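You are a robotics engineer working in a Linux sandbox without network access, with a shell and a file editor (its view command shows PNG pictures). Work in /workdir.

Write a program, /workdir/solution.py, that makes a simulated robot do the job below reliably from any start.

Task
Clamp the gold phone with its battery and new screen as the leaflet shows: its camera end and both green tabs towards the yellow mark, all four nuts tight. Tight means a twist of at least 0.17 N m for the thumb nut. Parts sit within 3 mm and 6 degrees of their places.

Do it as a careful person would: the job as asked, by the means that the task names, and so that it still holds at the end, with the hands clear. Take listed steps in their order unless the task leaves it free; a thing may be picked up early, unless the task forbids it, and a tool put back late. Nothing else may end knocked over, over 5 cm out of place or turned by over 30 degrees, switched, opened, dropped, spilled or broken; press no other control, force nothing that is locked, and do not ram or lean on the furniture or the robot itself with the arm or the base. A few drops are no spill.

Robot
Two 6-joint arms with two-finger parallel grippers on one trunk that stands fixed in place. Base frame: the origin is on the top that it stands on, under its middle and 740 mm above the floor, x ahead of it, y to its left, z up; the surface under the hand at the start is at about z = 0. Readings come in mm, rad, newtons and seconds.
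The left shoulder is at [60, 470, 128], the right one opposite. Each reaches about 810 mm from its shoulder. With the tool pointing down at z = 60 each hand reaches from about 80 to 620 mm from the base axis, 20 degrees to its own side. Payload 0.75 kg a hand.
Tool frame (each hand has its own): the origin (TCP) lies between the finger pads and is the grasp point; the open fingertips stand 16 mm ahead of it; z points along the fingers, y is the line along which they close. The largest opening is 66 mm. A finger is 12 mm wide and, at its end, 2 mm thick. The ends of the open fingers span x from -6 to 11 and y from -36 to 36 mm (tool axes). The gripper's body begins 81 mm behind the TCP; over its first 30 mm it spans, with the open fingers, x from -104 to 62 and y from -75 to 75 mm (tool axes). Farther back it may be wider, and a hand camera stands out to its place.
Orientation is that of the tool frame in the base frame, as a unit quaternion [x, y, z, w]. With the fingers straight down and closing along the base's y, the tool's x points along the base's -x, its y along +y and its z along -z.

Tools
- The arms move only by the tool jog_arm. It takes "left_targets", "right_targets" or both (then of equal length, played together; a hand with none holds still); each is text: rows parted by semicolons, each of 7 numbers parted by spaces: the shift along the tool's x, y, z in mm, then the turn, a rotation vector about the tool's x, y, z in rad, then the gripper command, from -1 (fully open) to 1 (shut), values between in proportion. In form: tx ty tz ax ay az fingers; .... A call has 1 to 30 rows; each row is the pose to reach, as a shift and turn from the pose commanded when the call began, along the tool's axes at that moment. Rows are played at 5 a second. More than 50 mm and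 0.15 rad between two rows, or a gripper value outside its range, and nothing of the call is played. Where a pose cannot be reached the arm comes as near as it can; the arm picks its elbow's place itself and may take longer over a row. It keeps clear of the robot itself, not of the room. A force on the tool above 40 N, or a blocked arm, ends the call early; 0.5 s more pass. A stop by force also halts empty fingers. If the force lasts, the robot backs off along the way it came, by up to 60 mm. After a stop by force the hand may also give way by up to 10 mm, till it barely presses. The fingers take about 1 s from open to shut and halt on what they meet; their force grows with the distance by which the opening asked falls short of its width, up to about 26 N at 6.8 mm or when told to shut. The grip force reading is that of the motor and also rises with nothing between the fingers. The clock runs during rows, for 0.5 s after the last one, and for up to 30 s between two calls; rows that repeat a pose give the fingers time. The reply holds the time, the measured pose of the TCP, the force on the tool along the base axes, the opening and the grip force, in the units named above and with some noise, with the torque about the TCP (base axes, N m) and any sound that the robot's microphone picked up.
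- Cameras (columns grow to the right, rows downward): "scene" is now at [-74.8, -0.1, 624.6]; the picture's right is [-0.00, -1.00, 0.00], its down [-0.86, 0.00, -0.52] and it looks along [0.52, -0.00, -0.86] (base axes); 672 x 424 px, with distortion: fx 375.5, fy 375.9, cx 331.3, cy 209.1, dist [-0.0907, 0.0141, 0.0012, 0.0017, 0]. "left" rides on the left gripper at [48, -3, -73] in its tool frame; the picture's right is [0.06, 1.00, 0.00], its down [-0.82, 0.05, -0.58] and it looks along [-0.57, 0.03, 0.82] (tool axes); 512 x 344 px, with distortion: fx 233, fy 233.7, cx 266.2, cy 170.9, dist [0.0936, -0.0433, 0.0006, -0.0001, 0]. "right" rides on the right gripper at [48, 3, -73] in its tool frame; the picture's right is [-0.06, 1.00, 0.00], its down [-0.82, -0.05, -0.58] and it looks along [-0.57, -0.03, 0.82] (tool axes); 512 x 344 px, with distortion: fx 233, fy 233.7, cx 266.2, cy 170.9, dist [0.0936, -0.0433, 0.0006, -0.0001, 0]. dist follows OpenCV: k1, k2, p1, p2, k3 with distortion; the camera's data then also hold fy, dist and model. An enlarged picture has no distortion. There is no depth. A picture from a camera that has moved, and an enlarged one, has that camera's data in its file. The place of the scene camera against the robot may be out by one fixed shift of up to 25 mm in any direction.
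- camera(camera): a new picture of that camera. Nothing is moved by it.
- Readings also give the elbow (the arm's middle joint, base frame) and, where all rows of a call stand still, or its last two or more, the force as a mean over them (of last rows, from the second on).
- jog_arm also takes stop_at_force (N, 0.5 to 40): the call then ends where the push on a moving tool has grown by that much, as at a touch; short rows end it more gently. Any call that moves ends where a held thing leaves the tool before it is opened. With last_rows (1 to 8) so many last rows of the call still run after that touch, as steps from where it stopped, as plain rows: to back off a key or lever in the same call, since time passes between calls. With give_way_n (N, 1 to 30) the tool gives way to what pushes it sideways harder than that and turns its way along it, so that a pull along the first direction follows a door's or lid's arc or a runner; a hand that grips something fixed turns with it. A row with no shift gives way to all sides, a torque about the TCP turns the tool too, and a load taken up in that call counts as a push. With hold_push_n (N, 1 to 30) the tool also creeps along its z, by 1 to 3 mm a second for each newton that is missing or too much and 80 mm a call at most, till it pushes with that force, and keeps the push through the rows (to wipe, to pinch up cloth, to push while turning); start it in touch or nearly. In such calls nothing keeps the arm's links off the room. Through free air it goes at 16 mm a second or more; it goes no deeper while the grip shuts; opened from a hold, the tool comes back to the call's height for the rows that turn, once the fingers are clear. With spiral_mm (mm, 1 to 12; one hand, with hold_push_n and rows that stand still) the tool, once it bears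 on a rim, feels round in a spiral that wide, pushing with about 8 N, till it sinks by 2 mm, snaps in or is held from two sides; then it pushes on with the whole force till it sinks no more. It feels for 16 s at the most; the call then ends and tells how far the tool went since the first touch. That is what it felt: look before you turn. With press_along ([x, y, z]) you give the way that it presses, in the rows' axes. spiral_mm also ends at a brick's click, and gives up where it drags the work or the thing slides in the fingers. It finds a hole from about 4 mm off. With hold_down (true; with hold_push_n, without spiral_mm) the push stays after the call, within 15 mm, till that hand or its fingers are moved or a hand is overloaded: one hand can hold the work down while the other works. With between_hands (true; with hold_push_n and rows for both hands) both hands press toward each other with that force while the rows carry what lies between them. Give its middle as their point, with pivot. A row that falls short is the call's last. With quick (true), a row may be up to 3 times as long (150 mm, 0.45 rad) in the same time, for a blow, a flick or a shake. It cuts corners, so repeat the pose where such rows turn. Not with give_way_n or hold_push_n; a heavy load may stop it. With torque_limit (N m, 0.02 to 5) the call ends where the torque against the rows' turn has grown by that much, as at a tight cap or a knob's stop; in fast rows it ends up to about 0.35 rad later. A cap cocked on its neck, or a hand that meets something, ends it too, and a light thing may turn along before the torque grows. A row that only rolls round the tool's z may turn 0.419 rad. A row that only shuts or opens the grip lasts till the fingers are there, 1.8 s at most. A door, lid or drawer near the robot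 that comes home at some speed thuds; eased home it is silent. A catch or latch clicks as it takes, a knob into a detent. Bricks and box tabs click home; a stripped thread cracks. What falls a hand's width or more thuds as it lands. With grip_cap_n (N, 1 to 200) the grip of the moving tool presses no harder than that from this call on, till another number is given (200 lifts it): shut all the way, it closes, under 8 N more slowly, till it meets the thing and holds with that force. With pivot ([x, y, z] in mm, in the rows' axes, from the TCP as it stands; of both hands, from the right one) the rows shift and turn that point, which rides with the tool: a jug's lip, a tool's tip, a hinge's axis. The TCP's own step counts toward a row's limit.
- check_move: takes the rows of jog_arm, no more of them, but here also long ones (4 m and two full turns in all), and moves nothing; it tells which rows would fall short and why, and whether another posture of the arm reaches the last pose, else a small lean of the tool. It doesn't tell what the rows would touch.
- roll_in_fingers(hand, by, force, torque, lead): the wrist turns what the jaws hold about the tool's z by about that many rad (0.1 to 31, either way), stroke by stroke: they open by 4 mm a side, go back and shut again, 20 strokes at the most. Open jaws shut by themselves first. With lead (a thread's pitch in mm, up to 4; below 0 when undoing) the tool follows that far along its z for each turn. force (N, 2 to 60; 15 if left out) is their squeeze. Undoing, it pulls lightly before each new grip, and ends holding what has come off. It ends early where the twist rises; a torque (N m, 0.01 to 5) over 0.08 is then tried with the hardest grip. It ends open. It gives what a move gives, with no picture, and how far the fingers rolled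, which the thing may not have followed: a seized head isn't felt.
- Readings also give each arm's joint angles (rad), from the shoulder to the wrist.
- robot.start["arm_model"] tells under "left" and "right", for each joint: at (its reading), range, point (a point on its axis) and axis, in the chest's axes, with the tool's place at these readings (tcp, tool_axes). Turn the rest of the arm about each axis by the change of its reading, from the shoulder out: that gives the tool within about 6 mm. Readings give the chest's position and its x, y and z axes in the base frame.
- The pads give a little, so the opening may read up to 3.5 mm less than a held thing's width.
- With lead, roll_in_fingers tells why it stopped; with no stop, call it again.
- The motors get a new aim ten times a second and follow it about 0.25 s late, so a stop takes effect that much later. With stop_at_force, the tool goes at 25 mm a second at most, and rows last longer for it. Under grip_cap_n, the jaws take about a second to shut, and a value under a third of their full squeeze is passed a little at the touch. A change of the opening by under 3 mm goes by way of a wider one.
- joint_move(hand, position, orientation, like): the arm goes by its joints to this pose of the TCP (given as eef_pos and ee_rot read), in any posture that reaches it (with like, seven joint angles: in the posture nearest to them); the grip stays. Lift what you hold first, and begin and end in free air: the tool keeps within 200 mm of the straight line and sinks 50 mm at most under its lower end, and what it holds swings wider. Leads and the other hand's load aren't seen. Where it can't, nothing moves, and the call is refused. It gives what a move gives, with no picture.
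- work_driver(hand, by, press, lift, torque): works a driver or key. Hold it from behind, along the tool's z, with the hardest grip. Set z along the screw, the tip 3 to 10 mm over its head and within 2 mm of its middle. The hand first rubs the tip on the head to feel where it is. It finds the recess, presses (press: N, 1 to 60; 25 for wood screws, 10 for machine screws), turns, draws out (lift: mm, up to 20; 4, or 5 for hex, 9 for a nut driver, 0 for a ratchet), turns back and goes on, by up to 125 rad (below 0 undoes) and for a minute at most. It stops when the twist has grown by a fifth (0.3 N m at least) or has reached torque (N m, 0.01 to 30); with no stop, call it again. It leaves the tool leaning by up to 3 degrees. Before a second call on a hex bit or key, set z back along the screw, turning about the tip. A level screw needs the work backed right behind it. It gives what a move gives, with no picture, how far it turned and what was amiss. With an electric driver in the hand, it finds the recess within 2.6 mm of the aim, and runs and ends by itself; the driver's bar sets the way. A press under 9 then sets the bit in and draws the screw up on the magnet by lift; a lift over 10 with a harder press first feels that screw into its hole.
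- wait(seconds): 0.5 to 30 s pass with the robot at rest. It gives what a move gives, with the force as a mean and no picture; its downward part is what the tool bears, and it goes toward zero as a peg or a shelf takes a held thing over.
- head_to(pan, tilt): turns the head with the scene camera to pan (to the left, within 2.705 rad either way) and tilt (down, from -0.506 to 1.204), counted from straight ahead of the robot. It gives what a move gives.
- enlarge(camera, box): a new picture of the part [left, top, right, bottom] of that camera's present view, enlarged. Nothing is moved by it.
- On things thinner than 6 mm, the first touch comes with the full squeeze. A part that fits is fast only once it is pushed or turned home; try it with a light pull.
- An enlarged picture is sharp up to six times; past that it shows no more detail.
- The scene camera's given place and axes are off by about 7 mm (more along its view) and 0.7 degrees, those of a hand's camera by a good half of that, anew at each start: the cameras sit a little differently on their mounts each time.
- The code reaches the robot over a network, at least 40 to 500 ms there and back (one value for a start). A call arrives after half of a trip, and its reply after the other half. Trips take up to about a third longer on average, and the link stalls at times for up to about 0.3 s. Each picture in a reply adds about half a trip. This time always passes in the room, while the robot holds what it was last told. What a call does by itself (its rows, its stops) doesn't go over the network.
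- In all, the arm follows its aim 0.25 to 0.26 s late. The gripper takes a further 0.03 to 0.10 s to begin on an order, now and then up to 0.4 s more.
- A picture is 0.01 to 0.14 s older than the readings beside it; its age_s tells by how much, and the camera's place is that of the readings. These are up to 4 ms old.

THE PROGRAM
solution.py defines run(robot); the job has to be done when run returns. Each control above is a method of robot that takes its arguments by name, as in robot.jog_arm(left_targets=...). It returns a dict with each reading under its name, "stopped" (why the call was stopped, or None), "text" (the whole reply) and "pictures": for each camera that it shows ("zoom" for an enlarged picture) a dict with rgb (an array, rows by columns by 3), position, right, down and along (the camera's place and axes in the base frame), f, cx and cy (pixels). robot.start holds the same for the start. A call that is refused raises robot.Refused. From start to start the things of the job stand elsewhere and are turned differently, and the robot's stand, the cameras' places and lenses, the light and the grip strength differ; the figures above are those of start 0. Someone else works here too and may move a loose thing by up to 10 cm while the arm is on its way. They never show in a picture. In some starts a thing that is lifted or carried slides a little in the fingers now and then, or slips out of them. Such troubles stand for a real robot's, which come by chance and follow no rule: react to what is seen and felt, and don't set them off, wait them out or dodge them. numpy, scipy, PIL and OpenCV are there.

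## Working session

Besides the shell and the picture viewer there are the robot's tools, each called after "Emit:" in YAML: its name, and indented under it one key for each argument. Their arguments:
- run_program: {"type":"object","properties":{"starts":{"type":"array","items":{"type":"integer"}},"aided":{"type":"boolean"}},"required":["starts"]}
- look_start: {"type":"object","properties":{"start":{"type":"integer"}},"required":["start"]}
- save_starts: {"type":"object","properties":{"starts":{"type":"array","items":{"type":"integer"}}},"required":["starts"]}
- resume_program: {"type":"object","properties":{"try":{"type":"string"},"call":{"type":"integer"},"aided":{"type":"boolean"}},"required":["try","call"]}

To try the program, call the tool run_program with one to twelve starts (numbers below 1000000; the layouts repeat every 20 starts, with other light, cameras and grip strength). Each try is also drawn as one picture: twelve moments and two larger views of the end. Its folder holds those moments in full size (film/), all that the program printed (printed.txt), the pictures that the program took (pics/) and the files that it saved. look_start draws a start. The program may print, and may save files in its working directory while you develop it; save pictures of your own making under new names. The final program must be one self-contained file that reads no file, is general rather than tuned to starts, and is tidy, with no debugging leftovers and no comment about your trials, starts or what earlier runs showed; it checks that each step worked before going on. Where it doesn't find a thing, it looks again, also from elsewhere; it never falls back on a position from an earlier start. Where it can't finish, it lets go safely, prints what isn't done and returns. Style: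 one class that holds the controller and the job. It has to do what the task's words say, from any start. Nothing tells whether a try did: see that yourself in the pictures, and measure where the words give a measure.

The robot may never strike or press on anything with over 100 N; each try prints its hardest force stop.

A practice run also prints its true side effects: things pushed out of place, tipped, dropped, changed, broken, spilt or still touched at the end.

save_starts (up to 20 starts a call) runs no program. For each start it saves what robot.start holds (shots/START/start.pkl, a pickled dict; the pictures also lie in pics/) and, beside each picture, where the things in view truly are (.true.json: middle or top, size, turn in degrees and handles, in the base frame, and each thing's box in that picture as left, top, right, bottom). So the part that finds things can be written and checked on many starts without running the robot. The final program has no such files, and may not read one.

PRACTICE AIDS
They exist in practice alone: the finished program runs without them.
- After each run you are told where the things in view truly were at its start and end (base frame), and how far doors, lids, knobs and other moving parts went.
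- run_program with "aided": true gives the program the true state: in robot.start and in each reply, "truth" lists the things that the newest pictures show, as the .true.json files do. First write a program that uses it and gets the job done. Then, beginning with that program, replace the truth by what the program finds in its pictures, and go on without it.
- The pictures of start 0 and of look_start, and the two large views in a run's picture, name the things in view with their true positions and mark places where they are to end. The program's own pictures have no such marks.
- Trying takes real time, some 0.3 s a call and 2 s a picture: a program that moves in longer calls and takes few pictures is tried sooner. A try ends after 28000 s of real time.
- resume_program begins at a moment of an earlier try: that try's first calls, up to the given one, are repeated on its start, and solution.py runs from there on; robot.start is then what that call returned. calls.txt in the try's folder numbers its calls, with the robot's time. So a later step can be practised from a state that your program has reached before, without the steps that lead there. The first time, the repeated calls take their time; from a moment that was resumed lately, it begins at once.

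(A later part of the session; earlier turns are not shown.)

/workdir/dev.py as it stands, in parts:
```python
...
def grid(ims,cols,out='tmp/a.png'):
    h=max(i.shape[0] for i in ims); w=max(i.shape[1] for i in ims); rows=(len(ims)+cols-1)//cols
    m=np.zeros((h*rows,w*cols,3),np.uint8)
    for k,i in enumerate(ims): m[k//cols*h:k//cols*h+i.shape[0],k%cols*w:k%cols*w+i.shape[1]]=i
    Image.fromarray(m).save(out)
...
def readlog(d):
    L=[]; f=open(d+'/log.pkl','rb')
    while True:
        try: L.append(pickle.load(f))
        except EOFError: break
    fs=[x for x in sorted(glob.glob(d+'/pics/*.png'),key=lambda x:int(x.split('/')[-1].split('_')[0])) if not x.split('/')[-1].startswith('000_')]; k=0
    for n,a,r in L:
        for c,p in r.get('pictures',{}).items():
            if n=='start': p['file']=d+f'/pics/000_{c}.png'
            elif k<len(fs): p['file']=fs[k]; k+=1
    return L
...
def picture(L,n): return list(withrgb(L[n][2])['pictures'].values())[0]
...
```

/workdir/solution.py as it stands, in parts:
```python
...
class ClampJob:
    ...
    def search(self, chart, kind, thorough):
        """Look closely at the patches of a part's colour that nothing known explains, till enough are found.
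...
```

Emit:
run_program:
  starts: [127,129,132,133,134,135,136,137,138,139,140,141]
  aided: true

```text
start 127: the program ran to its end; ended at 1788 s after 828 calls; force stops 0; side effects: none; picture: runs/034_start127/film.png
truly, at the start (base frame, mm): corner stop middle [372.0, -388.0, 14.0], turned 144.0 degrees; corner stop middle [318.0, -78.0, 22.0], turned -177.0 degrees; corner stop middle [272.0, 92.0, 22.0], turned -94.0 degrees; corner stop middle [583.0, -283.0, 14.0], turned 119.0 degrees; silicone mat middle [277.0, 411.0, 19.0], turned -90.0 degrees; blue battery middle [372.0, 256.0, 18.0], turned -90.0 degrees; gold phone body middle [277.0, 256.0, 20.0], turned -90.0 degrees; new screen middle [467.0, 256.0, 18.0], turned -90.0 degrees; foam pad middle [372.0, 411.0, 20.0], turned -90.0 degrees; pressure plate middle [520.0, 389.0, 22.0], turned 102.0 degrees; cross bar middle [245.0, -108.0, 13.0], turned -116.0 degrees; cross bar middle [486.0, -123.0, 13.0], turned 86.0 degrees; buffer ring middle [212.0, 170.0, 5.0], turned -117.0 degrees; buffer ring middle [320.0, -392.0, 5.0], turned 37.0 degrees; buffer ring middle [469.0, 71.0, 13.0], turned 176.0 degrees; buffer ring middle [563.0, -198.0, 5.0], turned -164.0 degrees
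truly, at the end (base frame, mm): corner stop middle [345.0, 111.0, 34.0], turned 90.0 degrees; corner stop middle [401.0, -11.0, 34.0], turned -90.0 degrees; corner stop middle [401.0, 111.0, 34.0], turned 1.0 degrees; corner stop middle [345.0, -11.0, 34.0], turned 180.0 degrees; silicone mat middle [373.0, 50.0, 22.0], turned -90.0 degrees; gold phone body middle [373.0, 50.0, 29.0], turned -90.0 degrees; new screen middle [373.0, 50.0, 34.0], turned -90.0 degrees; foam pad middle [373.0, 50.0, 40.0], turned -90.0 degrees; pressure plate middle [373.0, 49.0, 58.0], turned 90.0 degrees; cross bar middle [373.0, 20.0, 58.0], turned 0.0 degrees; cross bar middle [373.0, 80.0, 58.0], turned -180.0 degrees; buffer ring middle [321.0, 20.0, 68.0], turned -175.0 degrees; buffer ring middle [425.0, 20.0, 68.0], turned 22.0 degrees; buffer ring middle [425.0, 80.0, 68.0], turned -51.0 degrees; buffer ring middle [320.0, 80.0, 68.0], turned -172.0 degrees; thumb nut middle [321.0, 20.0, 79.0], turned -15.0 degrees
Trying again: the fingers do not meet the thumb nut as they should.
Trying again: the fingers do not meet the thumb nut as they should.
Trying again: the fingers do not meet the thumb nut as they should.
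The phone is clamped and all four nuts are tight.

start 129: the program ran to its end; ended at 1964 s after 851 calls; force stops 0; side effects: none; picture: runs/034_start129/film.png
truly, at the start (base frame, mm): corner stop middle [488.0, 2.0, 22.0], turned -137.0 degrees; corner stop middle [536.0, -382.0, 14.0], turned 65.0 degrees; corner stop middle [233.0, -23.0, 22.0], turned 69.0 degrees; corner stop middle [150.0, -9.0, 14.0], turned 172.0 degrees; silicone mat middle [277.0, 411.0, 19.0], turned -90.0 degrees; blue battery middle [372.0, 256.0, 18.0], turned -90.0 degrees; gold phone body middle [277.0, 256.0, 20.0], turned -90.0 degrees; new screen middle [467.0, 256.0, 18.0], turned -90.0 degrees; foam pad middle [372.0, 411.0, 20.0], turned -90.0 degrees; pressure plate middle [494.0, 400.0, 28.0], turned 16.0 degrees; cross bar middle [266.0, -372.0, 10.0], turned -91.0 degrees; cross bar middle [622.0, -254.0, 5.0], turned 131.0 degrees; buffer ring middle [480.0, -47.0, 13.0], turned 88.0 degrees; buffer ring middle [255.0, 122.0, 13.0], turned 60.0 degrees; buffer ring middle [219.0, -303.0, 9.0], turned 82.0 degrees; buffer ring middle [120.0, -144.0, 5.0], turned 71.0 degrees
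truly, at the end (base frame, mm): corner stop middle [344.0, 113.0, 34.0], turned 90.0 degrees; corner stop middle [343.0, -10.0, 34.0], turned 180.0 degrees; corner stop middle [400.0, -10.0, 34.0], turned -90.0 degrees; corner stop middle [400.0, 113.0, 34.0], turned 0.0 degrees; silicone mat middle [372.0, 51.0, 22.0], turned -90.0 degrees; gold phone body middle [372.0, 52.0, 29.0], turned -90.0 degrees; new screen middle [372.0, 52.0, 34.0], turned -90.0 degrees; foam pad middle [372.0, 52.0, 40.0], turned 90.0 degrees; pressure plate middle [372.0, 52.0, 58.0], turned -90.0 degrees; cross bar middle [371.0, 21.0, 58.0], turned 0.0 degrees; cross bar middle [372.0, 81.0, 58.0], turned 0.0 degrees; buffer ring middle [320.0, 81.0, 68.0], turned 103.0 degrees; buffer ring middle [424.0, 82.0, 68.0], turned -24.0 degrees; buffer ring middle [423.0, 22.0, 68.0], turned 113.0 degrees; thumb nut middle [320.0, 81.0, 79.0], turned 7.0 degrees; thumb nut middle [424.0, 21.0, 79.0], turned 136.0 degrees
Trying again: the corner stop is not where it was.
Trying again: stopped in row 13 (left hand): the held thing left the tool; the commanded pose is now the measured one.
Trying again: the cross bar does not sit as it should.
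The phone is clamped and all four nuts are tight.

start 132: the program ran to its end; ended at 1729 s after 839 calls; force stops 0; side effects: none; picture: runs/034_start132/film.png
truly, at the start (base frame, mm): corner stop middle [344.0, -272.0, 22.0], turned 1.0 degrees; corner stop middle [217.0, -367.0, 13.0], turned -101.0 degrees; corner stop middle [312.0, -215.0, 22.0], turned 25.0 degrees; corner stop middle [233.0, -252.0, 22.0], turned 148.0 degrees; silicone mat middle [277.0, 411.0, 19.0], turned -90.0 degrees; blue battery middle [372.0, 256.0, 18.0], turned -90.0 degrees; gold phone body middle [277.0, 256.0, 20.0], turned -90.0 degrees; new screen middle [467.0, 256.0, 18.0], turned -90.0 degrees; foam pad middle [372.0, 411.0, 20.0], turned -90.0 degrees; pressure plate middle [518.0, 484.0, 23.0], turned 74.0 degrees; cross bar middle [442.0, -194.0, 13.0], turned -90.0 degrees; cross bar middle [482.0, -302.0, 13.0], turned -158.0 degrees; buffer ring middle [462.0, -81.0, 13.0], turned -95.0 degrees; buffer ring middle [576.0, -238.0, 5.0], turned 156.0 degrees; buffer ring middle [240.0, -389.0, 5.0], turned -52.0 degrees; buffer ring middle [301.0, -327.0, 13.0], turned 94.0 degrees
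truly, at the end (base frame, mm): corner stop middle [401.0, 112.0, 34.0], turned 1.0 degrees; corner stop middle [344.0, 112.0, 34.0], turned 90.0 degrees; corner stop middle [400.0, -11.0, 34.0], turned -90.0 degrees; corner stop middle [344.0, -11.0, 34.0], turned 179.0 degrees; silicone mat middle [372.0, 50.0, 22.0], turned -90.0 degrees; gold phone body middle [373.0, 51.0, 29.0], turned -90.0 degrees; new screen middle [373.0, 50.0, 34.0], turned -90.0 degrees; foam pad middle [373.0, 50.0, 40.0], turned 90.0 degrees; pressure plate middle [372.0, 50.0, 58.0], turned 90.0 degrees; cross bar middle [372.0, 80.0, 58.0], turned 0.0 degrees; cross bar middle [373.0, 20.0, 58.0], turned 0.0 degrees; buffer ring middle [424.0, 81.0, 68.0], turned 146.0 degrees; buffer ring middle [320.0, 80.0, 68.0], turned 154.0 degrees; thumb nut middle [424.0, 20.0, 79.0], turned -92.0 degrees; thumb nut middle [424.0, 80.0, 79.0], turned -134.0 degrees; thumb nut middle [320.0, 81.0, 79.0], turned 90.0 degrees
Trying again: stopped in row 9 (left hand): the held thing left the tool; the commanded pose is now the measured one.
The phone is clamped and all four nuts are tight.

start 133: the program ran to its end; ended at 1803 s after 800 calls; force stops 0; side effects: none; picture: runs/034_start133/film.png
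truly, at the start (base frame, mm): corner stop middle [473.0, -77.0, 22.0], turned 176.0 degrees; corner stop middle [369.0, -224.0, 22.0], turned -169.0 degrees; corner stop middle [295.0, -99.0, 22.0], turned 76.0 degrees; corner stop middle [77.0, -253.0, 14.0], turned 51.0 degrees; silicone mat middle [277.0, 411.0, 19.0], turned -90.0 degrees; blue battery middle [372.0, 256.0, 18.0], turned -90.0 degrees; gold phone body middle [277.0, 256.0, 20.0], turned -90.0 degrees; new screen middle [467.0, 256.0, 18.0], turned -90.0 degrees; foam pad middle [372.0, 411.0, 20.0], turned -90.0 degrees; pressure plate middle [502.0, 464.0, 26.0], turned -164.0 degrees; cross bar middle [262.0, -356.0, 11.0], turned -112.0 degrees; cross bar middle [492.0, -194.0, 13.0], turned -90.0 degrees; buffer ring middle [190.0, 91.0, 5.0], turned -93.0 degrees; buffer ring middle [562.0, -229.0, 5.0], turned -69.0 degrees; buffer ring middle [147.0, -163.0, 5.0], turned -133.0 degrees; buffer ring middle [472.0, -323.0, 13.0], turned -108.0 degrees
truly, at the end (base frame, mm): corner stop middle [400.0, 112.0, 34.0], turned 0.0 degrees; corner stop middle [344.0, -10.0, 34.0], turned 180.0 degrees; corner stop middle [400.0, -11.0, 34.0], turned -89.0 degrees; corner stop middle [344.0, 112.0, 34.0], turned 90.0 degrees; silicone mat middle [372.0, 51.0, 22.0], turned -90.0 degrees; gold phone body middle [372.0, 51.0, 29.0], turned -90.0 degrees; foam pad middle [371.0, 50.0, 40.0], turned -90.0 degrees; pressure plate middle [372.0, 51.0, 58.0], turned 89.0 degrees; cross bar middle [372.0, 20.0, 58.0], turned 0.0 degrees; cross bar middle [371.0, 81.0, 58.0], turned -180.0 degrees; buffer ring middle [320.0, 21.0, 68.0], turned -80.0 degrees; buffer ring middle [321.0, 81.0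, 68.0], turned -112.0 degrees; buffer ring middle [424.0, 80.0, 68.0], turned -88.0 degrees; buffer ring middle [424.0, 20.0, 68.0], turned -50.0 degrees; thumb nut middle [320.0, 81.0, 79.0], turned 41.0 degrees; thumb nut middle [424.0, 81.0, 79.0], turned 1.0 degrees
The phone is clamped and all four nuts are tight.

start 134: the program ran to its end; ended at 1663 s after 770 calls; force stops 0; side effects: none; picture: runs/034_start134/film.png
truly, at the start (base frame, mm): corner stop middle [128.0, -93.0, 14.0], turned -22.0 degrees; corner stop middle [501.0, -248.0, 22.0], turned 76.0 degrees; corner stop middle [430.0, -441.0, 14.0], turned -113.0 degrees; corner stop middle [445.0, -155.0, 22.0], turned -91.0 degrees; silicone mat middle [277.0, 361.0, 19.0], turned -90.0 degrees; blue battery middle [372.0, 206.0, 18.0], turned -90.0 degrees; gold phone body middle [277.0, 206.0, 20.0], turned -90.0 degrees; new screen middle [467.0, 206.0, 18.0], turned -90.0 degrees; foam pad middle [372.0, 361.0, 20.0], turned -90.0 degrees; pressure plate middle [489.0, 420.0, 27.0], turned 41.0 degrees; cross bar middle [442.0, -320.0, 13.0], turned -90.0 degrees; cross bar middle [319.0, -387.0, 13.0], turned -173.0 degrees; buffer ring middle [567.0, -286.0, 5.0], turned 145.0 degrees; buffer ring middle [219.0, -274.0, 9.0], turned -28.0 degrees; buffer ring middle [606.0, -258.0, 5.0], turned -176.0 degrees; buffer ring middle [378.0, -462.0, 5.0], turned 109.0 degrees
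truly, at the end (base frame, mm): corner stop middle [401.0, 63.0, 34.0], turned 0.0 degrees; corner stop middle [344.0, -59.0, 34.0], turned -179.0 degrees; corner stop middle [344.0, 63.0, 34.0], turned 90.0 degrees; corner stop middle [401.0, -59.0, 34.0], turned -90.0 degrees; silicone mat middle [372.0, 2.0, 22.0], turned -90.0 degrees; gold phone body middle [373.0, 2.0, 29.0], turned -90.0 degrees; new screen middle [372.0, 2.0, 34.0], turned -90.0 degrees; foam pad middle [372.0, 2.0, 40.0], turned -91.0 degrees; pressure plate middle [373.0, 2.0, 58.0], turned -91.0 degrees; cross bar middle [373.0, 32.0, 58.0], turned 180.0 degrees; cross bar middle [372.0, -29.0, 58.0], turned 0.0 degrees; buffer ring middle [425.0, -29.0, 68.0], turned 75.0 degrees; buffer ring middle [424.0, 31.0, 68.0], turned -170.0 degrees; buffer ring middle [320.0, 32.0, 68.0], turned 114.0 degrees; thumb nut middle [321.0, 32.0, 79.0], turned -134.0 degrees; thumb nut middle [425.0, -28.0, 79.0], turned -76.0 degrees
The phone is clamped and all four nuts are tight.

start 135: the program ran to its end; ended at 1965 s after 828 calls; force stops 0; side effects: none; picture: runs/034_start135/film.png
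truly, at the start (base frame, mm): corner stop middle [346.0, -122.0, 22.0], turned 134.0 degrees; corner stop middle [188.0, -4.0, 14.0], turned 103.0 degrees; corner stop middle [557.0, -280.0, 14.0], turned 112.0 degrees; corner stop middle [496.0, -426.0, 14.0], turned 60.0 degrees; silicone mat middle [277.0, 411.0, 19.0], turned -90.0 degrees; blue battery middle [372.0, 256.0, 18.0], turned -90.0 degrees; gold phone body middle [277.0, 256.0, 20.0], turned -90.0 degrees; new screen middle [467.0, 256.0, 18.0], turned -90.0 degrees; foam pad middle [372.0, 411.0, 20.0], turned -90.0 degrees; pressure plate middle [544.0, 374.0, 22.0], turned 13.0 degrees; cross bar middle [465.0, -233.0, 13.0], turned -47.0 degrees; cross bar middle [440.0, -332.0, 13.0], turned 6.0 degrees; buffer ring middle [255.0, -20.0, 13.0], turned 148.0 degrees; buffer ring middle [433.0, -145.0, 13.0], turned -139.0 degrees; buffer ring middle [477.0, -68.0, 13.0], turned -117.0 degrees; buffer ring middle [341.0, -332.0, 13.0], turned -32.0 degrees
truly, at the end (base frame, mm): corner stop middle [344.0, -11.0, 34.0], turned 180.0 degrees; corner stop middle [400.0, -11.0, 34.0], turned -90.0 degrees; corner stop middle [401.0, 112.0, 34.0], turned 0.0 degrees; corner stop middle [344.0, 112.0, 34.0], turned 90.0 degrees; silicone mat middle [372.0, 51.0, 22.0], turned -90.0 degrees; gold phone body middle [373.0, 50.0, 29.0], turned -90.0 degrees; new screen middle [372.0, 50.0, 34.0], turned -90.0 degrees; foam pad middle [373.0, 50.0, 40.0], turned -90.0 degrees; pressure plate middle [373.0, 51.0, 58.0], turned -90.0 degrees; cross bar middle [372.0, 80.0, 58.0], turned 0.0 degrees; cross bar middle [372.0, 21.0, 58.0], turned 180.0 degrees; buffer ring middle [320.0, 21.0, 68.0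], turned 146.0 degrees; buffer ring middle [424.0, 80.0, 68.0], turned -82.0 degrees; buffer ring middle [320.0, 81.0, 68.0], turned -33.0 degrees; thumb nut middle [320.0, 81.0, 79.0], turned -165.0 degrees; thumb nut middle [424.0, 81.0, 79.0], turned -1.0 degrees
The phone is clamped and all four nuts are tight.

start 136: the program ran to its end; ended at 965 s after 413 calls; force stops 0; side effects: none; picture: runs/034_start136/film.png
truly, at the start (base frame, mm): corner stop middle [488.0, 50.0, 22.0], turned -145.0 degrees; corner stop middle [463.0, -288.0, 22.0], turned 174.0 degrees; corner stop middle [185.0, -217.0, 14.0], turned 158.0 degrees; corner stop middle [598.0, -222.0, 14.0], turned 67.0 degrees; silicone mat middle [277.0, 411.0, 19.0], turned -90.0 degrees; blue battery middle [372.0, 256.0, 18.0], turned -90.0 degrees; gold phone body middle [277.0, 256.0, 20.0], turned -90.0 degrees; new screen middle [467.0, 255.0, 18.0], turned -86.0 degrees; foam pad middle [372.0, 411.0, 20.0], turned -90.0 degrees; pressure plate middle [555.0, 321.0, 19.0], turned -177.0 degrees; cross bar middle [331.0, -156.0, 13.0], turned -96.0 degrees; cross bar middle [433.0, -168.0, 13.0], turned -167.0 degrees; buffer ring middle [106.0, -281.0, 5.0], turned -41.0 degrees; buffer ring middle [546.0, -198.0, 5.0], turned 51.0 degrees; buffer ring middle [194.0, -365.0, 5.0], turned 113.0 degrees; buffer ring middle [337.0, -336.0, 13.0], turned -54.0 degrees
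truly, at the end (base frame, mm): corner stop middle [400.0, 112.0, 34.0], turned 1.0 degrees; corner stop middle [400.0, -10.0, 34.0], turned -89.0 degrees; corner stop middle [344.0, -10.0, 34.0], turned 179.0 degrees; corner stop middle [344.0, 112.0, 34.0], turned 89.0 degrees; silicone mat middle [372.0, 51.0, 23.0], turned -90.0 degrees; blue battery middle [381.0, 37.0, 45.0], turned -82.0 degrees; gold phone body middle [380.0, 49.0, 42.0], turned -82.0 degrees; new screen middle [370.0, 52.0, 45.0], turned -92.0 degrees; foam pad middle [372.0, 411.0, 20.0], turned -90.0 degrees; pressure plate middle [555.0, 321.0, 19.0], turned -177.0 degrees; cross bar middle [331.0, -156.0, 13.0], turned -96.0 degrees; cross bar middle [433.0, -168.0, 13.0], turned -167.0 degrees; buffer ring middle [106.0, -281.0, 5.0], turned -41.0 degrees; buffer ring middle [546.0, -198.0, 5.0], turned 51.0 degrees; buffer ring middle [194.0, -365.0, 5.0], turned 113.0 degrees; buffer ring middle [337.0, -336.0, 13.0], turned -54.0 degrees
Trying again: stopped in row 4 (left hand): the held thing left the tool; the commanded pose is now the measured one.
Trying again: no new screen lies where it can be gripped.
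Trying again: no new screen lies where it can be gripped.
Trying again: no new screen lies where it can be gripped.
Trying again: no new screen lies where it can be gripped.
Trying again: no new screen lies where it can be gripped.
Trying again: the new screen has turned too far in the fingers.
Trying again: no new screen lies where it can be gripped.
Giving up: Setback: the new screen could not be put on.
Not done: put on a new screen, put on a foam pad, put on a pressure plate, put on a cross bar, put on a cross bar, put on a buffer ring, put on a buffer ring, put on a buffer ring, put on a buffer ring, put on a thumb nut, put on a thumb nut, put on a thumb nut, put on a thumb nut, tighten a thumb nut, tighten a thumb nut, tighten a thumb nut, tighten a thumb nut.

start 137: the program ran to its end; ended at 1578 s after 783 calls; force stops 0; side effects: none; picture: runs/034_start137/film.png
truly, at the start (base frame, mm): corner stop middle [136.0, 192.0, 14.0], turned 107.0 degrees; corner stop middle [349.0, -164.0, 22.0], turned 58.0 degrees; corner stop middle [77.0, -48.0, 14.0], turned 149.0 degrees; corner stop middle [226.0, -161.0, 22.0], turned 81.0 degrees; silicone mat middle [227.0, 411.0, 19.0], turned -90.0 degrees; blue battery middle [322.0, 256.0, 18.0], turned -90.0 degrees; gold phone body middle [227.0, 256.0, 20.0], turned -90.0 degrees; new screen middle [417.0, 256.0, 18.0], turned -90.0 degrees; foam pad middle [322.0, 411.0, 20.0], turned -90.0 degrees; pressure plate middle [463.0, 419.0, 25.0], turned -16.0 degrees; cross bar middle [386.0, -367.0, 11.0], turned 94.0 degrees; cross bar middle [408.0, -135.0, 13.0], turned 82.0 degrees; buffer ring middle [278.0, -213.0, 13.0], turned 31.0 degrees; buffer ring middle [224.0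, 17.0, 13.0], turned 101.0 degrees; buffer ring middle [348.0, -329.0, 13.0], turned 179.0 degrees; buffer ring middle [238.0, -87.0, 13.0], turned 129.0 degrees
truly, at the end (base frame, mm): corner stop middle [350.0, 112.0, 34.0], turned 0.0 degrees; corner stop middle [350.0, -10.0, 34.0], turned -90.0 degrees; corner stop middle [294.0, 112.0, 34.0], turned 90.0 degrees; corner stop middle [294.0, -10.0, 34.0], turned -180.0 degrees; gold phone body middle [322.0, 51.0, 29.0], turned -90.0 degrees; new screen middle [323.0, 50.0, 34.0], turned -90.0 degrees; foam pad middle [322.0, 50.0, 40.0], turned -90.0 degrees; pressure plate middle [322.0, 52.0, 58.0], turned -90.0 degrees; cross bar middle [322.0, 81.0, 58.0], turned -180.0 degrees; cross bar middle [322.0, 21.0, 58.0], turned 180.0 degrees; buffer ring middle [374.0, 81.0, 68.0], turned 85.0 degrees; buffer ring middle [375.0, 22.0, 68.0], turned -81.0 degrees; buffer ring middle [271.0, 81.0, 68.0], turned 175.0 degrees; buffer ring middle [270.0, 21.0, 68.0], turned 7.0 degrees; thumb nut middle [270.0, 21.0, 79.0], turned 148.0 degrees; thumb nut middle [270.0, 81.0, 79.0], turned -32.0 degrees
Trying again: stopped in row 5 (right hand): the held thing left the tool; the commanded pose is now the measured one.
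The phone is clamped and all four nuts are tight.

start 138: the program ran to its end; ended at 1762 s after 810 calls; force stops 0; side effects: none; picture: runs/034_start138/film.png
truly, at the start (base frame, mm): corner stop middle [246.0, -212.0, 22.0], turned -128.0 degrees; corner stop middle [137.0, -231.0, 14.0], turned -26.0 degrees; corner stop middle [315.0, -89.0, 22.0], turned 160.0 degrees; corner stop middle [195.0, -196.0, 22.0], turned 9.0 degrees; silicone mat middle [227.0, 411.0, 19.0], turned -90.0 degrees; blue battery middle [322.0, 256.0, 18.0], turned -90.0 degrees; gold phone body middle [227.0, 256.0, 20.0], turned -90.0 degrees; new screen middle [417.0, 256.0, 18.0], turned -90.0 degrees; foam pad middle [322.0, 411.0, 20.0], turned -90.0 degrees; pressure plate middle [505.0, 395.0, 19.0], turned 21.0 degrees; cross bar middle [173.0, 44.0, 13.0], turned 27.0 degrees; cross bar middle [418.0, -251.0, 13.0], turned 98.0 degrees; buffer ring middle [217.0, -23.0, 13.0], turned -84.0 degrees; buffer ring middle [369.0, -144.0, 13.0], turned -1.0 degrees; buffer ring middle [338.0, -346.0, 9.0], turned -82.0 degrees; buffer ring middle [201.0, -347.0, 9.0], turned 35.0 degrees
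truly, at the end (base frame, mm): corner stop middle [294.0, 113.0, 34.0], turned 90.0 degrees; corner stop middle [351.0, -10.0, 34.0], turned -90.0 degrees; corner stop middle [294.0, -10.0, 34.0], turned 180.0 degrees; corner stop middle [351.0, 112.0, 34.0], turned 0.0 degrees; silicone mat middle [323.0, 51.0, 22.0], turned -90.0 degrees; gold phone body middle [322.0, 52.0, 29.0], turned -90.0 degrees; new screen middle [323.0, 51.0, 34.0], turned -90.0 degrees; foam pad middle [323.0, 51.0, 40.0], turned -90.0 degrees; pressure plate middle [323.0, 51.0, 58.0], turned -90.0 degrees; cross bar middle [322.0, 81.0, 58.0], turned 0.0 degrees; cross bar middle [323.0, 22.0, 58.0], turned -180.0 degrees; buffer ring middle [375.0, 22.0, 68.0], turned -9.0 degrees; buffer ring middle [375.0, 82.0, 68.0], turned 93.0 degrees; buffer ring middle [271.0, 81.0, 68.0], turned -85.0 degrees; thumb nut middle [270.0, 21.0, 79.0], turned 34.0 degrees; thumb nut middle [271.0, 81.0, 79.0], turned 96.0 degrees
Trying again: the thumb nut is not where it was.
Trying again: stopped in row 8 (right hand): the held thing left the tool; the commanded pose is now the measured one.
The phone is clamped and all four nuts are tight.

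start 139: the program ran to its end; ended at 1893 s after 807 calls; force stops 0; side effects: none; picture: runs/034_start139/film.png
truly, at the start (base frame, mm): corner stop middle [284.0, -288.0, 22.0], turned -92.0 degrees; corner stop middle [238.0, -6.0, 22.0], turned -64.0 degrees; corner stop middle [472.0, -81.0, 22.0], turned 91.0 degrees; corner stop middle [367.0, -362.0, 22.0], turned -64.0 degrees; silicone mat middle [277.0, 361.0, 19.0], turned -90.0 degrees; blue battery middle [372.0, 206.0, 18.0], turned -90.0 degrees; gold phone body middle [277.0, 206.0, 20.0], turned -90.0 degrees; new screen middle [467.0, 206.0, 18.0], turned -90.0 degrees; foam pad middle [372.0, 361.0, 20.0], turned -90.0 degrees; pressure plate middle [504.0, 349.0, 26.0], turned -7.0 degrees; cross bar middle [188.0, -94.0, 10.0], turned -169.0 degrees; cross bar middle [492.0, -244.0, 13.0], turned -90.0 degrees; buffer ring middle [389.0, -241.0, 13.0], turned 87.0 degrees; buffer ring middle [377.0, -164.0, 13.0], turned -35.0 degrees; buffer ring middle [173.0, -30.0, 5.0], turned -118.0 degrees; buffer ring middle [129.0, -211.0, 5.0], turned 88.0 degrees
truly, at the end (base frame, mm): corner stop middle [344.0, -60.0, 34.0], turned 179.0 degrees; corner stop middle [400.0, -60.0, 34.0], turned -90.0 degrees; corner stop middle [344.0, 63.0, 34.0], turned 90.0 degrees; corner stop middle [401.0, 63.0, 34.0], turned 0.0 degrees; silicone mat middle [372.0, 2.0, 22.0], turned -90.0 degrees; gold phone body middle [373.0, 1.0, 29.0], turned -90.0 degrees; new screen middle [372.0, 2.0, 34.0], turned -90.0 degrees; foam pad middle [373.0, 2.0, 40.0], turned -90.0 degrees; pressure plate middle [372.0, 2.0, 58.0], turned -90.0 degrees; cross bar middle [373.0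, -28.0, 58.0], turned 0.0 degrees; cross bar middle [373.0, 31.0, 58.0], turned 180.0 degrees; buffer ring middle [424.0, -29.0, 68.0], turned 103.0 degrees; buffer ring middle [320.0, 31.0, 68.0], turned 128.0 degrees; buffer ring middle [424.0, 32.0, 68.0], turned -89.0 degrees; buffer ring middle [321.0, -28.0, 68.0], turned 74.0 degrees; thumb nut middle [424.0, 32.0, 79.0], turned -139.0 degrees
The phone is clamped and all four nuts are tight.

start 140: the program ran to its end; ended at 1627 s after 791 calls; force stops 0; side effects: none; picture: runs/034_start140/film.png
truly, at the start (base frame, mm): corner stop middle [167.0, 97.0, 14.0], turned -136.0 degrees; corner stop middle [368.0, -148.0, 22.0], turned -115.0 degrees; corner stop middle [435.0, -394.0, 14.0], turned -113.0 degrees; corner stop middle [326.0, -230.0, 22.0], turned -11.0 degrees; silicone mat middle [277.0, 411.0, 19.0], turned -90.0 degrees; blue battery middle [372.0, 256.0, 18.0], turned -90.0 degrees; gold phone body middle [277.0, 256.0, 20.0], turned -90.0 degrees; new screen middle [467.0, 256.0, 18.0], turned -90.0 degrees; foam pad middle [372.0, 411.0, 20.0], turned -90.0 degrees; pressure plate middle [528.0, 479.0, 22.0], turned -118.0 degrees; cross bar middle [205.0, -360.0, 10.0], turned 27.0 degrees; cross bar middle [537.0, -239.0, 11.0], turned 141.0 degrees; buffer ring middle [474.0, -167.0, 13.0], turned -7.0 degrees; buffer ring middle [192.0, -142.0, 5.0], turned -178.0 degrees; buffer ring middle [200.0, -66.0, 5.0], turned -180.0 degrees; buffer ring middle [393.0, -320.0, 13.0], turned 119.0 degrees
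truly, at the end (base frame, mm): corner stop middle [401.0, 112.0, 34.0], turned 0.0 degrees; corner stop middle [344.0, -11.0, 34.0], turned 180.0 degrees; corner stop middle [344.0, 112.0, 34.0], turned 90.0 degrees; corner stop middle [400.0, -11.0, 34.0], turned -89.0 degrees; silicone mat middle [372.0, 51.0, 22.0], turned -90.0 degrees; gold phone body middle [373.0, 50.0, 29.0], turned -90.0 degrees; new screen middle [373.0, 50.0, 34.0], turned -90.0 degrees; foam pad middle [373.0, 50.0, 40.0], turned -90.0 degrees; pressure plate middle [372.0, 50.0, 58.0], turned -90.0 degrees; cross bar middle [372.0, 21.0, 58.0], turned 180.0 degrees; cross bar middle [372.0, 81.0, 58.0], turned 180.0 degrees; buffer ring middle [424.0, 21.0, 68.0], turned 1.0 degrees; buffer ring middle [424.0, 80.0, 68.0], turned -142.0 degrees; buffer ring middle [321.0, 81.0, 68.0], turned 170.0 degrees; thumb nut middle [320.0, 81.0, 79.0], turned 87.0 degrees; thumb nut middle [424.0, 80.0, 79.0], turned 90.0 degrees
The phone is clamped and all four nuts are tight.

start 141: the program ran to its end; ended at 1793 s after 825 calls; force stops 0; side effects: none; picture: runs/034_start141/film.png
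truly, at the start (base frame, mm): corner stop middle [324.0, -246.0, 22.0], turned 119.0 degrees; corner stop middle [338.0, -96.0, 22.0], turned -86.0 degrees; corner stop middle [243.0, -262.0, 22.0], turned 78.0 degrees; corner stop middle [425.0, -284.0, 22.0], turned 92.0 degrees; silicone mat middle [277.0, 411.0, 19.0], turned -90.0 degrees; blue battery middle [372.0, 256.0, 18.0], turned -90.0 degrees; gold phone body middle [277.0, 256.0, 20.0], turned -90.0 degrees; new screen middle [467.0, 256.0, 18.0], turned -90.0 degrees; foam pad middle [372.0, 411.0, 20.0], turned -90.0 degrees; pressure plate middle [509.0, 497.0, 21.0], turned 116.0 degrees; cross bar middle [284.0, -157.0, 13.0], turned 160.0 degrees; cross bar middle [532.0, -247.0, 11.0], turned -20.0 degrees; buffer ring middle [377.0, -263.0, 13.0], turned 29.0 degrees; buffer ring middle [182.0, -206.0, 5.0], turned -75.0 degrees; buffer ring middle [353.0, -329.0, 13.0], turned -96.0 degrees; buffer ring middle [263.0, -322.0, 13.0], turned -136.0 degrees
truly, at the end (base frame, mm): corner stop middle [344.0, -10.0, 34.0], turned 180.0 degrees; corner stop middle [401.0, 112.0, 34.0], turned 0.0 degrees; corner stop middle [400.0, -10.0, 34.0], turned -90.0 degrees; corner stop middle [344.0, 113.0, 34.0], turned 90.0 degrees; silicone mat middle [372.0, 52.0, 22.0], turned -90.0 degrees; gold phone body middle [372.0, 52.0, 29.0], turned -90.0 degrees; foam pad middle [372.0, 51.0, 40.0], turned -90.0 degrees; pressure plate middle [372.0, 51.0, 58.0], turned 90.0 degrees; cross bar middle [373.0, 82.0, 58.0], turned 180.0 degrees; cross bar middle [372.0, 21.0, 58.0], turned 0.0 degrees; buffer ring middle [425.0, 81.0, 68.0], turned -140.0 degrees; buffer ring middle [424.0, 21.0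, 68.0], turned -112.0 degrees; buffer ring middle [321.0, 81.0, 68.0], turned -63.0 degrees; thumb nut middle [320.0, 21.0, 79.0], turned 114.0 degrees; thumb nut middle [424.0, 21.0, 79.0], turned -137.0 degrees; thumb nut middle [320.0, 81.0, 79.0], turned -48.0 degrees
Trying again: the corner stop is not where it was.
Trying again: the battery does not sit as it should.
The phone is clamped and all four nuts are tight.
```

```bash
cd /workdir && cp tmp/final_v1.py solution.py; for s in 127 129 132 133 134 135 137 138 139 140 141; do ./sum.sh 34 $s | sed 's/.*|\([0-9]* 16\)/\1/' | cut -c1-420; done; grep -h "grip .* True" runs/034*/dev.txt | awk '{print $8}' | sort | uniq -c | head -0; python3 - <<'E'
import re,glob,numpy as np
R=[]
for f in glob.glob('/workdir/runs/034*/dev.txt'):
    for l in open(f):
        m=re.search(r'grip (\w+) (True|False) q2 (\S+) miss \[(.*?)\] gap (\S+) F \[(.*?)\]',l)
        if m: R.append((m[2]=='True',float(m[3]),*map(float,m[4].split()),float(m[5]),*map(float,m[6].split(','))))
R=np.array(R); np.set_printoptions(precision=1,suppress=True)
for p in (1,0):
    for lo,hi in ((0,.7),(.7,3)):
        x=R[(R[:,0]==p)&(R[:,1]>lo)&(R[:,1]<hi)]; print(p,lo,len(x),'z',np.percentile(x[:,4],[0,10,50,90,100]),'Fz',np.percentile(x[:,8],[0,10,50,90,100]))
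E
```

```text
469 16l:wvooooooO |537 17r c2 L30:wvooooooO |605 18r c1 L15:voo <655 grip_nut the fingers do not meet the thumb nut as the> S20 <668 grip_nut the fingers do not meet the thumb nut as the> S20ooooO |709 19r L15:vooooooO.-0.44 .-0.41  <803 grip_nut the fingers do not meet the thumb nut as the> S20.-0.43 .-0.54  END 828 1788s
535 16r L15:vooooooO |595 17r c2 L30:wvooooooO |661 18r c1 L15:vooooooO |731 19r L15:vooooooO........-0.56 .....-0.49 .-0.42 .........-0.41  END 851 1964s
528 16l:vooooooO |591 17l L15:wXvooooooO |662 18r c1 L15:vooooooO |735 19r c1 L15:wvooooooO........-0.45 .-0.42 .-0.44 .-0.51  END 839 1729s
461 16l:vooooooO |533 17l:wXwXwvooooooO |615 18r c1 L15:vooooooO |693 19r c1 L15:wvooooooO.........-0.37 .-0.41 .-0.4 .-0.37  END 800 1803s
456 16r:vooooooO |515 17r c2 L15:vooooooO |579 18r L15:vooooooO |652 19r c5 L30:vooooooO.-0.39 ........-0.49 .-0.44 .-0.37  END 770 1663s
501 16r L15:vooooooO |567 17l c2 L30: |570 17r c2 L30:wvooooooO |645 18r c2 L15:vooooooO |713 19r c2 L15:vooooooO.-0.49 .-0.48 .......-0.45 ......-0.39  END 828 1965s
479 16l:vooooooO |541 17r c2 L30:wvooooooO |606 18r L15:wvooooooO |674 19r c2 L30:vooooooO......-0.36 .-0.44 .-0.42 ......-0.45  END 783 1578s
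469 16l:vooooooO |531 17r c2 L30:vooooooO |595 18r L15:vooooooO |663 19r L15: s0.00 <668 advance the thumb nut is not where it was> s0.31 S20 |674 19r L15: <683 seat stopped in row 8 (right hand): the held thing le> s0.30 S20 |690 19r c24 L45 stage: |708 19l c5 t90 L45:wvooooooO.-0.39 ..-0.38 .-0.53 .......-0.39  END 810 1762s
481 16r:wvooooooO |541 17r c2 L30:wvooooooO |612 18r L15:wvooooooO |685 19r L15:wvooooooO.-0.51 .-0.46 ..-0.48 ........-0.38  END 807 1893s
460 16r L15:wvooooooO |522 17r c2 L30:vooooooO |589 18r c1 L15:voooooooO |662 19r L15:wvooooooO...-0.39 .-0.46 -0.46! O.....-0.42 .-0.39  END 791 1627s
516 16l:voooooooO |580 17l:wvooooooO |639 18r c9 t89 L29 stage: |656 18l L15:vooooooO |719 19r c9 L30:vooooooO...-0.43 .........-0.57 .-0.38 .-0.5  END 825 1793s
1 0 20 z [-2.4 -1.8 -0.4  1.8  1.9] Fz [-0.9 -0.1  6.2 10.8 12.8]
1 0.7 56 z [-2.3 -1.4 -0.3  0.7  1.5] Fz [1.2 3.1 4.5 7.2 8.7]
0 0 70 z [-6.3 -1.5  0.2  2.8  7.6] Fz [-4.2 -0.6  0.2  2.   7.4]
0 0.7 209 z [-2.6 -0.7  0.6  2.   3.3] Fz [-0.9 -0.6  0.   0.8  5.2]
```

```bash
cd /workdir && grep -n -B7 -A1 "SETBACK in grip_nut" runs/034_start127/dev.txt | cut -c1-150 | sed 's/ [0-9]*s [0-9.]*m\]/]/'; ./sum.sh 34 136 | cut -c1-900
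```

```text
421-[641]   nut height 6.64
422-[643]   settle True 2 miss [ 0.41 -0.12  0.71] trim [ 0.72  0.72 -4.87]
423-[644]   grip left True q2 0.58 miss [-0.06 -1.68 -0.81] gap 22.0 F [-0.6, 1.1, 7.0]
424-[645] STROKE left 5.49 tq -0.08 gap 22.0  
425-[649]   sight thumb nut score 0.78 n 55 [-0.6  0.3 -2.8 -0.4 -0.3  0. ]
426-[649]   nut height 3.81
427-[653]   settle False 4 miss [-0.54  0.45  4.97] trim [ 0.1  -0.5   0.33]
428:[655] SETBACK in grip_nut the fingers do not meet the thumb nut as they should
429-[659] SURVEY 20
430-[662]   sight thumb nut score 0.68 n 48 [ 2.1 -2.9  3.5 -0.8 -0.1  0. ]
431-[662]   nut height 7.31
432-[664]   settle True 2 miss [ 0.5  -0.56  0.89] trim [-0.59 -0.87  2.4 ]
433:[668] SETBACK in grip_nut the fingers do not meet the thumb nut as they should
434-[672] SURVEY 20
--
521-[792]   grip left False q2 1.03 miss [ 0.35 -0.89  1.14] gap 23.2 F [-0.3, 0.2, 0.6]
522-[793]   turn left 0.04 tq -0.41 gap 23.4  
523-[794]   fingers 40.0 gap 40.4 force 0.0
524-[795] TIGHT 2
525-[797]   sight thumb nut score 0.76 n 52 [ 0.5 -1.3 -0.1  0.3  0.1 -0. ]
526-[797]   nut height 0.2
527-[801]   settle False 4 miss [-0.63  0.15  9.28] trim [1.06 0.55 0.15]
528:[803] SETBACK in grip_nut the fingers do not meet the thumb nut as they should
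529-[807] SURVEY 20
136  s0.15 S20 |67 0r:~v |88 1r L16:w~v |112 2l c5 L16 stage: |130 2l L15:w~v |153 3r c5 L30 stage: |171 3l L15:~v |197 4l:~v |216 5l:X~v |248 6l:Xv |275 7l: <287 settle stopped in row 4 (left hand): the held thing l> s0.51 S20 N300+ <300 advance no new screen lies where it can be gripped> s0.51 S20 N315+ <315 advance no new screen lies where it can be gripped> s0.53 S20 |321 7l c4 L14: |323 7l c7: N335+ <335 advance no new screen lies where it can be gripped> s0.53 S20 |341 7l c4 L14: |343 7l c7: N345- <345 advance no new screen lies where it can be gripped> s0.53 S20 |351 7l c4 L14: |353 7l c7: N355- <355 advance no new screen lies where it can be gripped> s0.53 S20 |361 7l c4 L14: |363 7l c7: s0.47wX <384 insert the new screen has turned too far in the finge> s0.51 S20 N404+ <404 advance no new screen lies where it can be gripped> S20 |409 7l c1 t6: END 413 965s
```

```bash
cd /workdir && cat > tmp/v2.py <<'E'
from dev import *
import sys
d=sys.argv[1]; lo,hi=int(sys.argv[2]),int(sys.argv[3]); cols=int(sys.argv[4]); w=1280//cols
L=readlog(d); ims=[]
for n in range(lo,min(hi+1,len(L))):
    if L[n][2].get('pictures'):
        im=picture(L,n)['rgb']; s=min(w/im.shape[1],w*.8/im.shape[0])
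        im=cv2.resize(im,None,fx=s,fy=s,interpolation=cv2.INTER_AREA); cv2.putText(im,str(n),(2,14),0,.5,(255,255,0),1); ims.append(im)
grid(ims,cols)
E
python3 -m tmp.v2 runs/034_start136 283 413 7; ./sum.sh 34 136 283 413 | grep -v "fingers\|SURVEY" | cut -c1-125
```

```text
284 sight new screen score 0.96 n 168 [0.9 0.1 8. -0.4 19. -0.2]
285 clamp [0.3 -0.1 -0.2 -0.1 0. -0.]
285 STOPPED 286 stopped in row 4 (left hand): the held thing left the tool
287 SETBACK in settle stopped in row 4 (left hand): the held thing left the tool
288 EMPTY True 0.0 25.6
293 sight new screen score 0.51 n 87 [-0.3 0. -0.2 -0. -0.5 0.2]
294 ident scene new screen [361. 55. 45.] up 0.99 merit 0.95
296 sight new screen score 0.78 n 68 [2.5 1.9 0.3 0.2 0.8 0.1]
298 settle True 1 miss [-0.89 0.88 -0.38] trim [0. 0. 0.]
300 NUDGE new screen True [-4.88 2.34 43.63] [0.08 -0.1 0.99]
300 SETBACK in advance no new screen lies where it can be gripped
305 sight new screen score 0.51 n 87 [-0.3 -0. -0.2 -0.1 -0.5 0.1]
306 ident scene new screen [361. 55. 45.] up 0.99 merit 0.94
308 sight new screen score 0.9 n 54 [2.6 1.7 -1.3 -0.6 1.8 0.3]
313 settle True 4 miss [0.4 -1.08 0.46] trim [-0.24 -0.37 0.69]
315 NUDGE new screen True [-4.86 2.08 41.98] [0.09 -0.09 0.99]
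315 SETBACK in advance no new screen lies where it can be gripped
320 sight new screen score 0.53 n 91 [0.1 -0.5 0.3 0.2 -2.3 0.2]
321 ident scene new screen [372. 58. 31.] up 1.0 merit 0.93
321 PLAN 7 new screen left cost 4.29 at [372. 58. 29.] tilt 1 lean 14 15 seat
323 sight new screen score 0.77 n 22 [-6.5 -5.1 -0.6 0.6 0. 4.2]
323 PLAN 7 new screen left cost 6.83 at [366. 53. 29.] tilt 2 lean 2 0 seat
325 sight new screen score 0.84 n 155 [-1.1 -0. 13.3 3.6 4.7 0.]
328 sight new screen score 0.72 n 46 [1.1 6.4 5.6 2.1 0.8 -0.4]
333 settle True 4 miss [0.13 -0.17 0.15] trim [0.66 -1.6 0.72]
335 NUDGE new screen True [-2.33 5.06 47.12] [0.09 -0.13 0.99]
335 SETBACK in advance no new screen lies where it can be gripped
340 sight new screen score 0.53 n 91 [0.1 -0.5 0.3 0.2 -2.2 0.1]
341 ident scene new screen [372. 58. 31.] up 1.0 merit 0.93
341 PLAN 7 new screen left cost 4.29 at [372. 58. 29.] tilt 1 lean 14 15 seat
343 sight new screen score 0.76 n 19 [-6.7 -4.9 -0.7 0.8 -0. 4.4]
343 PLAN 7 new screen left cost 6.88 at [366. 53. 29.] tilt 2 lean 2 0 seat
345 sight new screen score 0.9 n 18 [-1. -8.4 -7.4 0.6 0.3 0.3]
345 NUDGE new screen False [-3.46 -9.56 20.72] [0. -0.04 1.]
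345 SETBACK in advance no new screen lies where it can be gripped
350 sight new screen score 0.53 n 90 [0.1 -0.5 0.3 0.2 -2.3 0.2]
351 ident scene new screen [372. 58. 31.] up 1.0 merit 0.93
351 PLAN 7 new screen left cost 4.28 at [372. 58. 29.] tilt 1 lean 14 15 seat
353 sight new screen score 0.76 n 21 [-7.1 -4.1 -1.3 0.8 -0.1 4.6]
353 PLAN 7 new screen left cost 6.9 at [365. 54. 28.] tilt 2 lean 2 0 seat
355 sight new screen score 0.92 n 18 [-1.1 -6.3 -8. 0. 0. 0.1]
355 NUDGE new screen False [-3.99 -6.67 19.51] [-0. -0.03 1.]
355 SETBACK in advance no new screen lies where it can be gripped
360 sight new screen score 0.53 n 90 [0.1 -0.5 0.4 0.2 -2.2 0.1]
361 ident scene new screen [372. 58. 31.] up 1.0 merit 0.94
361 PLAN 7 new screen left cost 4.27 at [372. 58. 29.] tilt 1 lean 14 15 seat
363 sight new screen score 0.69 n 24 [-7.5 -4.8 -0.7 0.2 -0. 4.3]
363 PLAN 7 new screen left cost 6.79 at [365. 53. 29.] tilt 1 lean 1 0 seat
365 sight new screen score 0.84 n 22 [1.1 0.2 -0.2 0.3 -0. 0.4]
368 settle True 2 miss [1.03 0.31 0.15] trim [1.07 -0.04 -0.9]
371 sight new screen score 0.47 n 84 [-0.5 1.1 -6.2 -1. 9.5 1.3]
374 sight new screen score 0.81 n 151 [-4. 0.3 -1.9 -4.5 4.7 0.8]
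375 clamp [0.1 -0.1 -0.2 -0.1 0. -0.]
379 settle False 4 miss [-1.16 -2.14 1.67] trim [4.08 6. -6.]
381 wiggle [0.32 -5.11 6.33]
382 sight new screen score 0.85 n 158 [-0. -0.9 -1.2 1.4 -10.3 0.6]
382 off [-0.88 -4.66 15.57] 26.85 F [-0.1, -5.8, 5.6]
382 sink False
384 clamp [0.3 0.3 -0.2 -0.1 -0. -0.]
385 EMPTY False 57.6 9.7
388 sight new screen score 0.83 n 156 [0.7 -0.1 -0.4 -0.1 -6.1 0.5]
397 sight new screen score 0.51 n 114 [6.5 2.7 3.5 -3.3 -4.8 1.5]
399 sight new screen score 0.83 n 99 [-4.4 -1.1 7.6 -0.4 -3.5 -0.3]
402 settle True 2 miss [0.7 -1.12 0.28] trim [1.37 -1.07 0.33]
404 NUDGE new screen True [5.91 0.59 47.62] [-0.16 0.06 0.99]
404 SETBACK in advance no new screen lies where it can be gripped
409 sight new screen score 0.65 n 127 [1.3 1.3 3.3 -5.1 -2.3 1.2]
409 PLAN 7 new screen left cost 1.48 at [369. 56. 37.] tilt 6 lean 6 0 seat
411 sight new screen score 0.95 n 167 [-3.4 -0.3 8.1 -3.7 -4.4 -2.1]
413 END
136 
```

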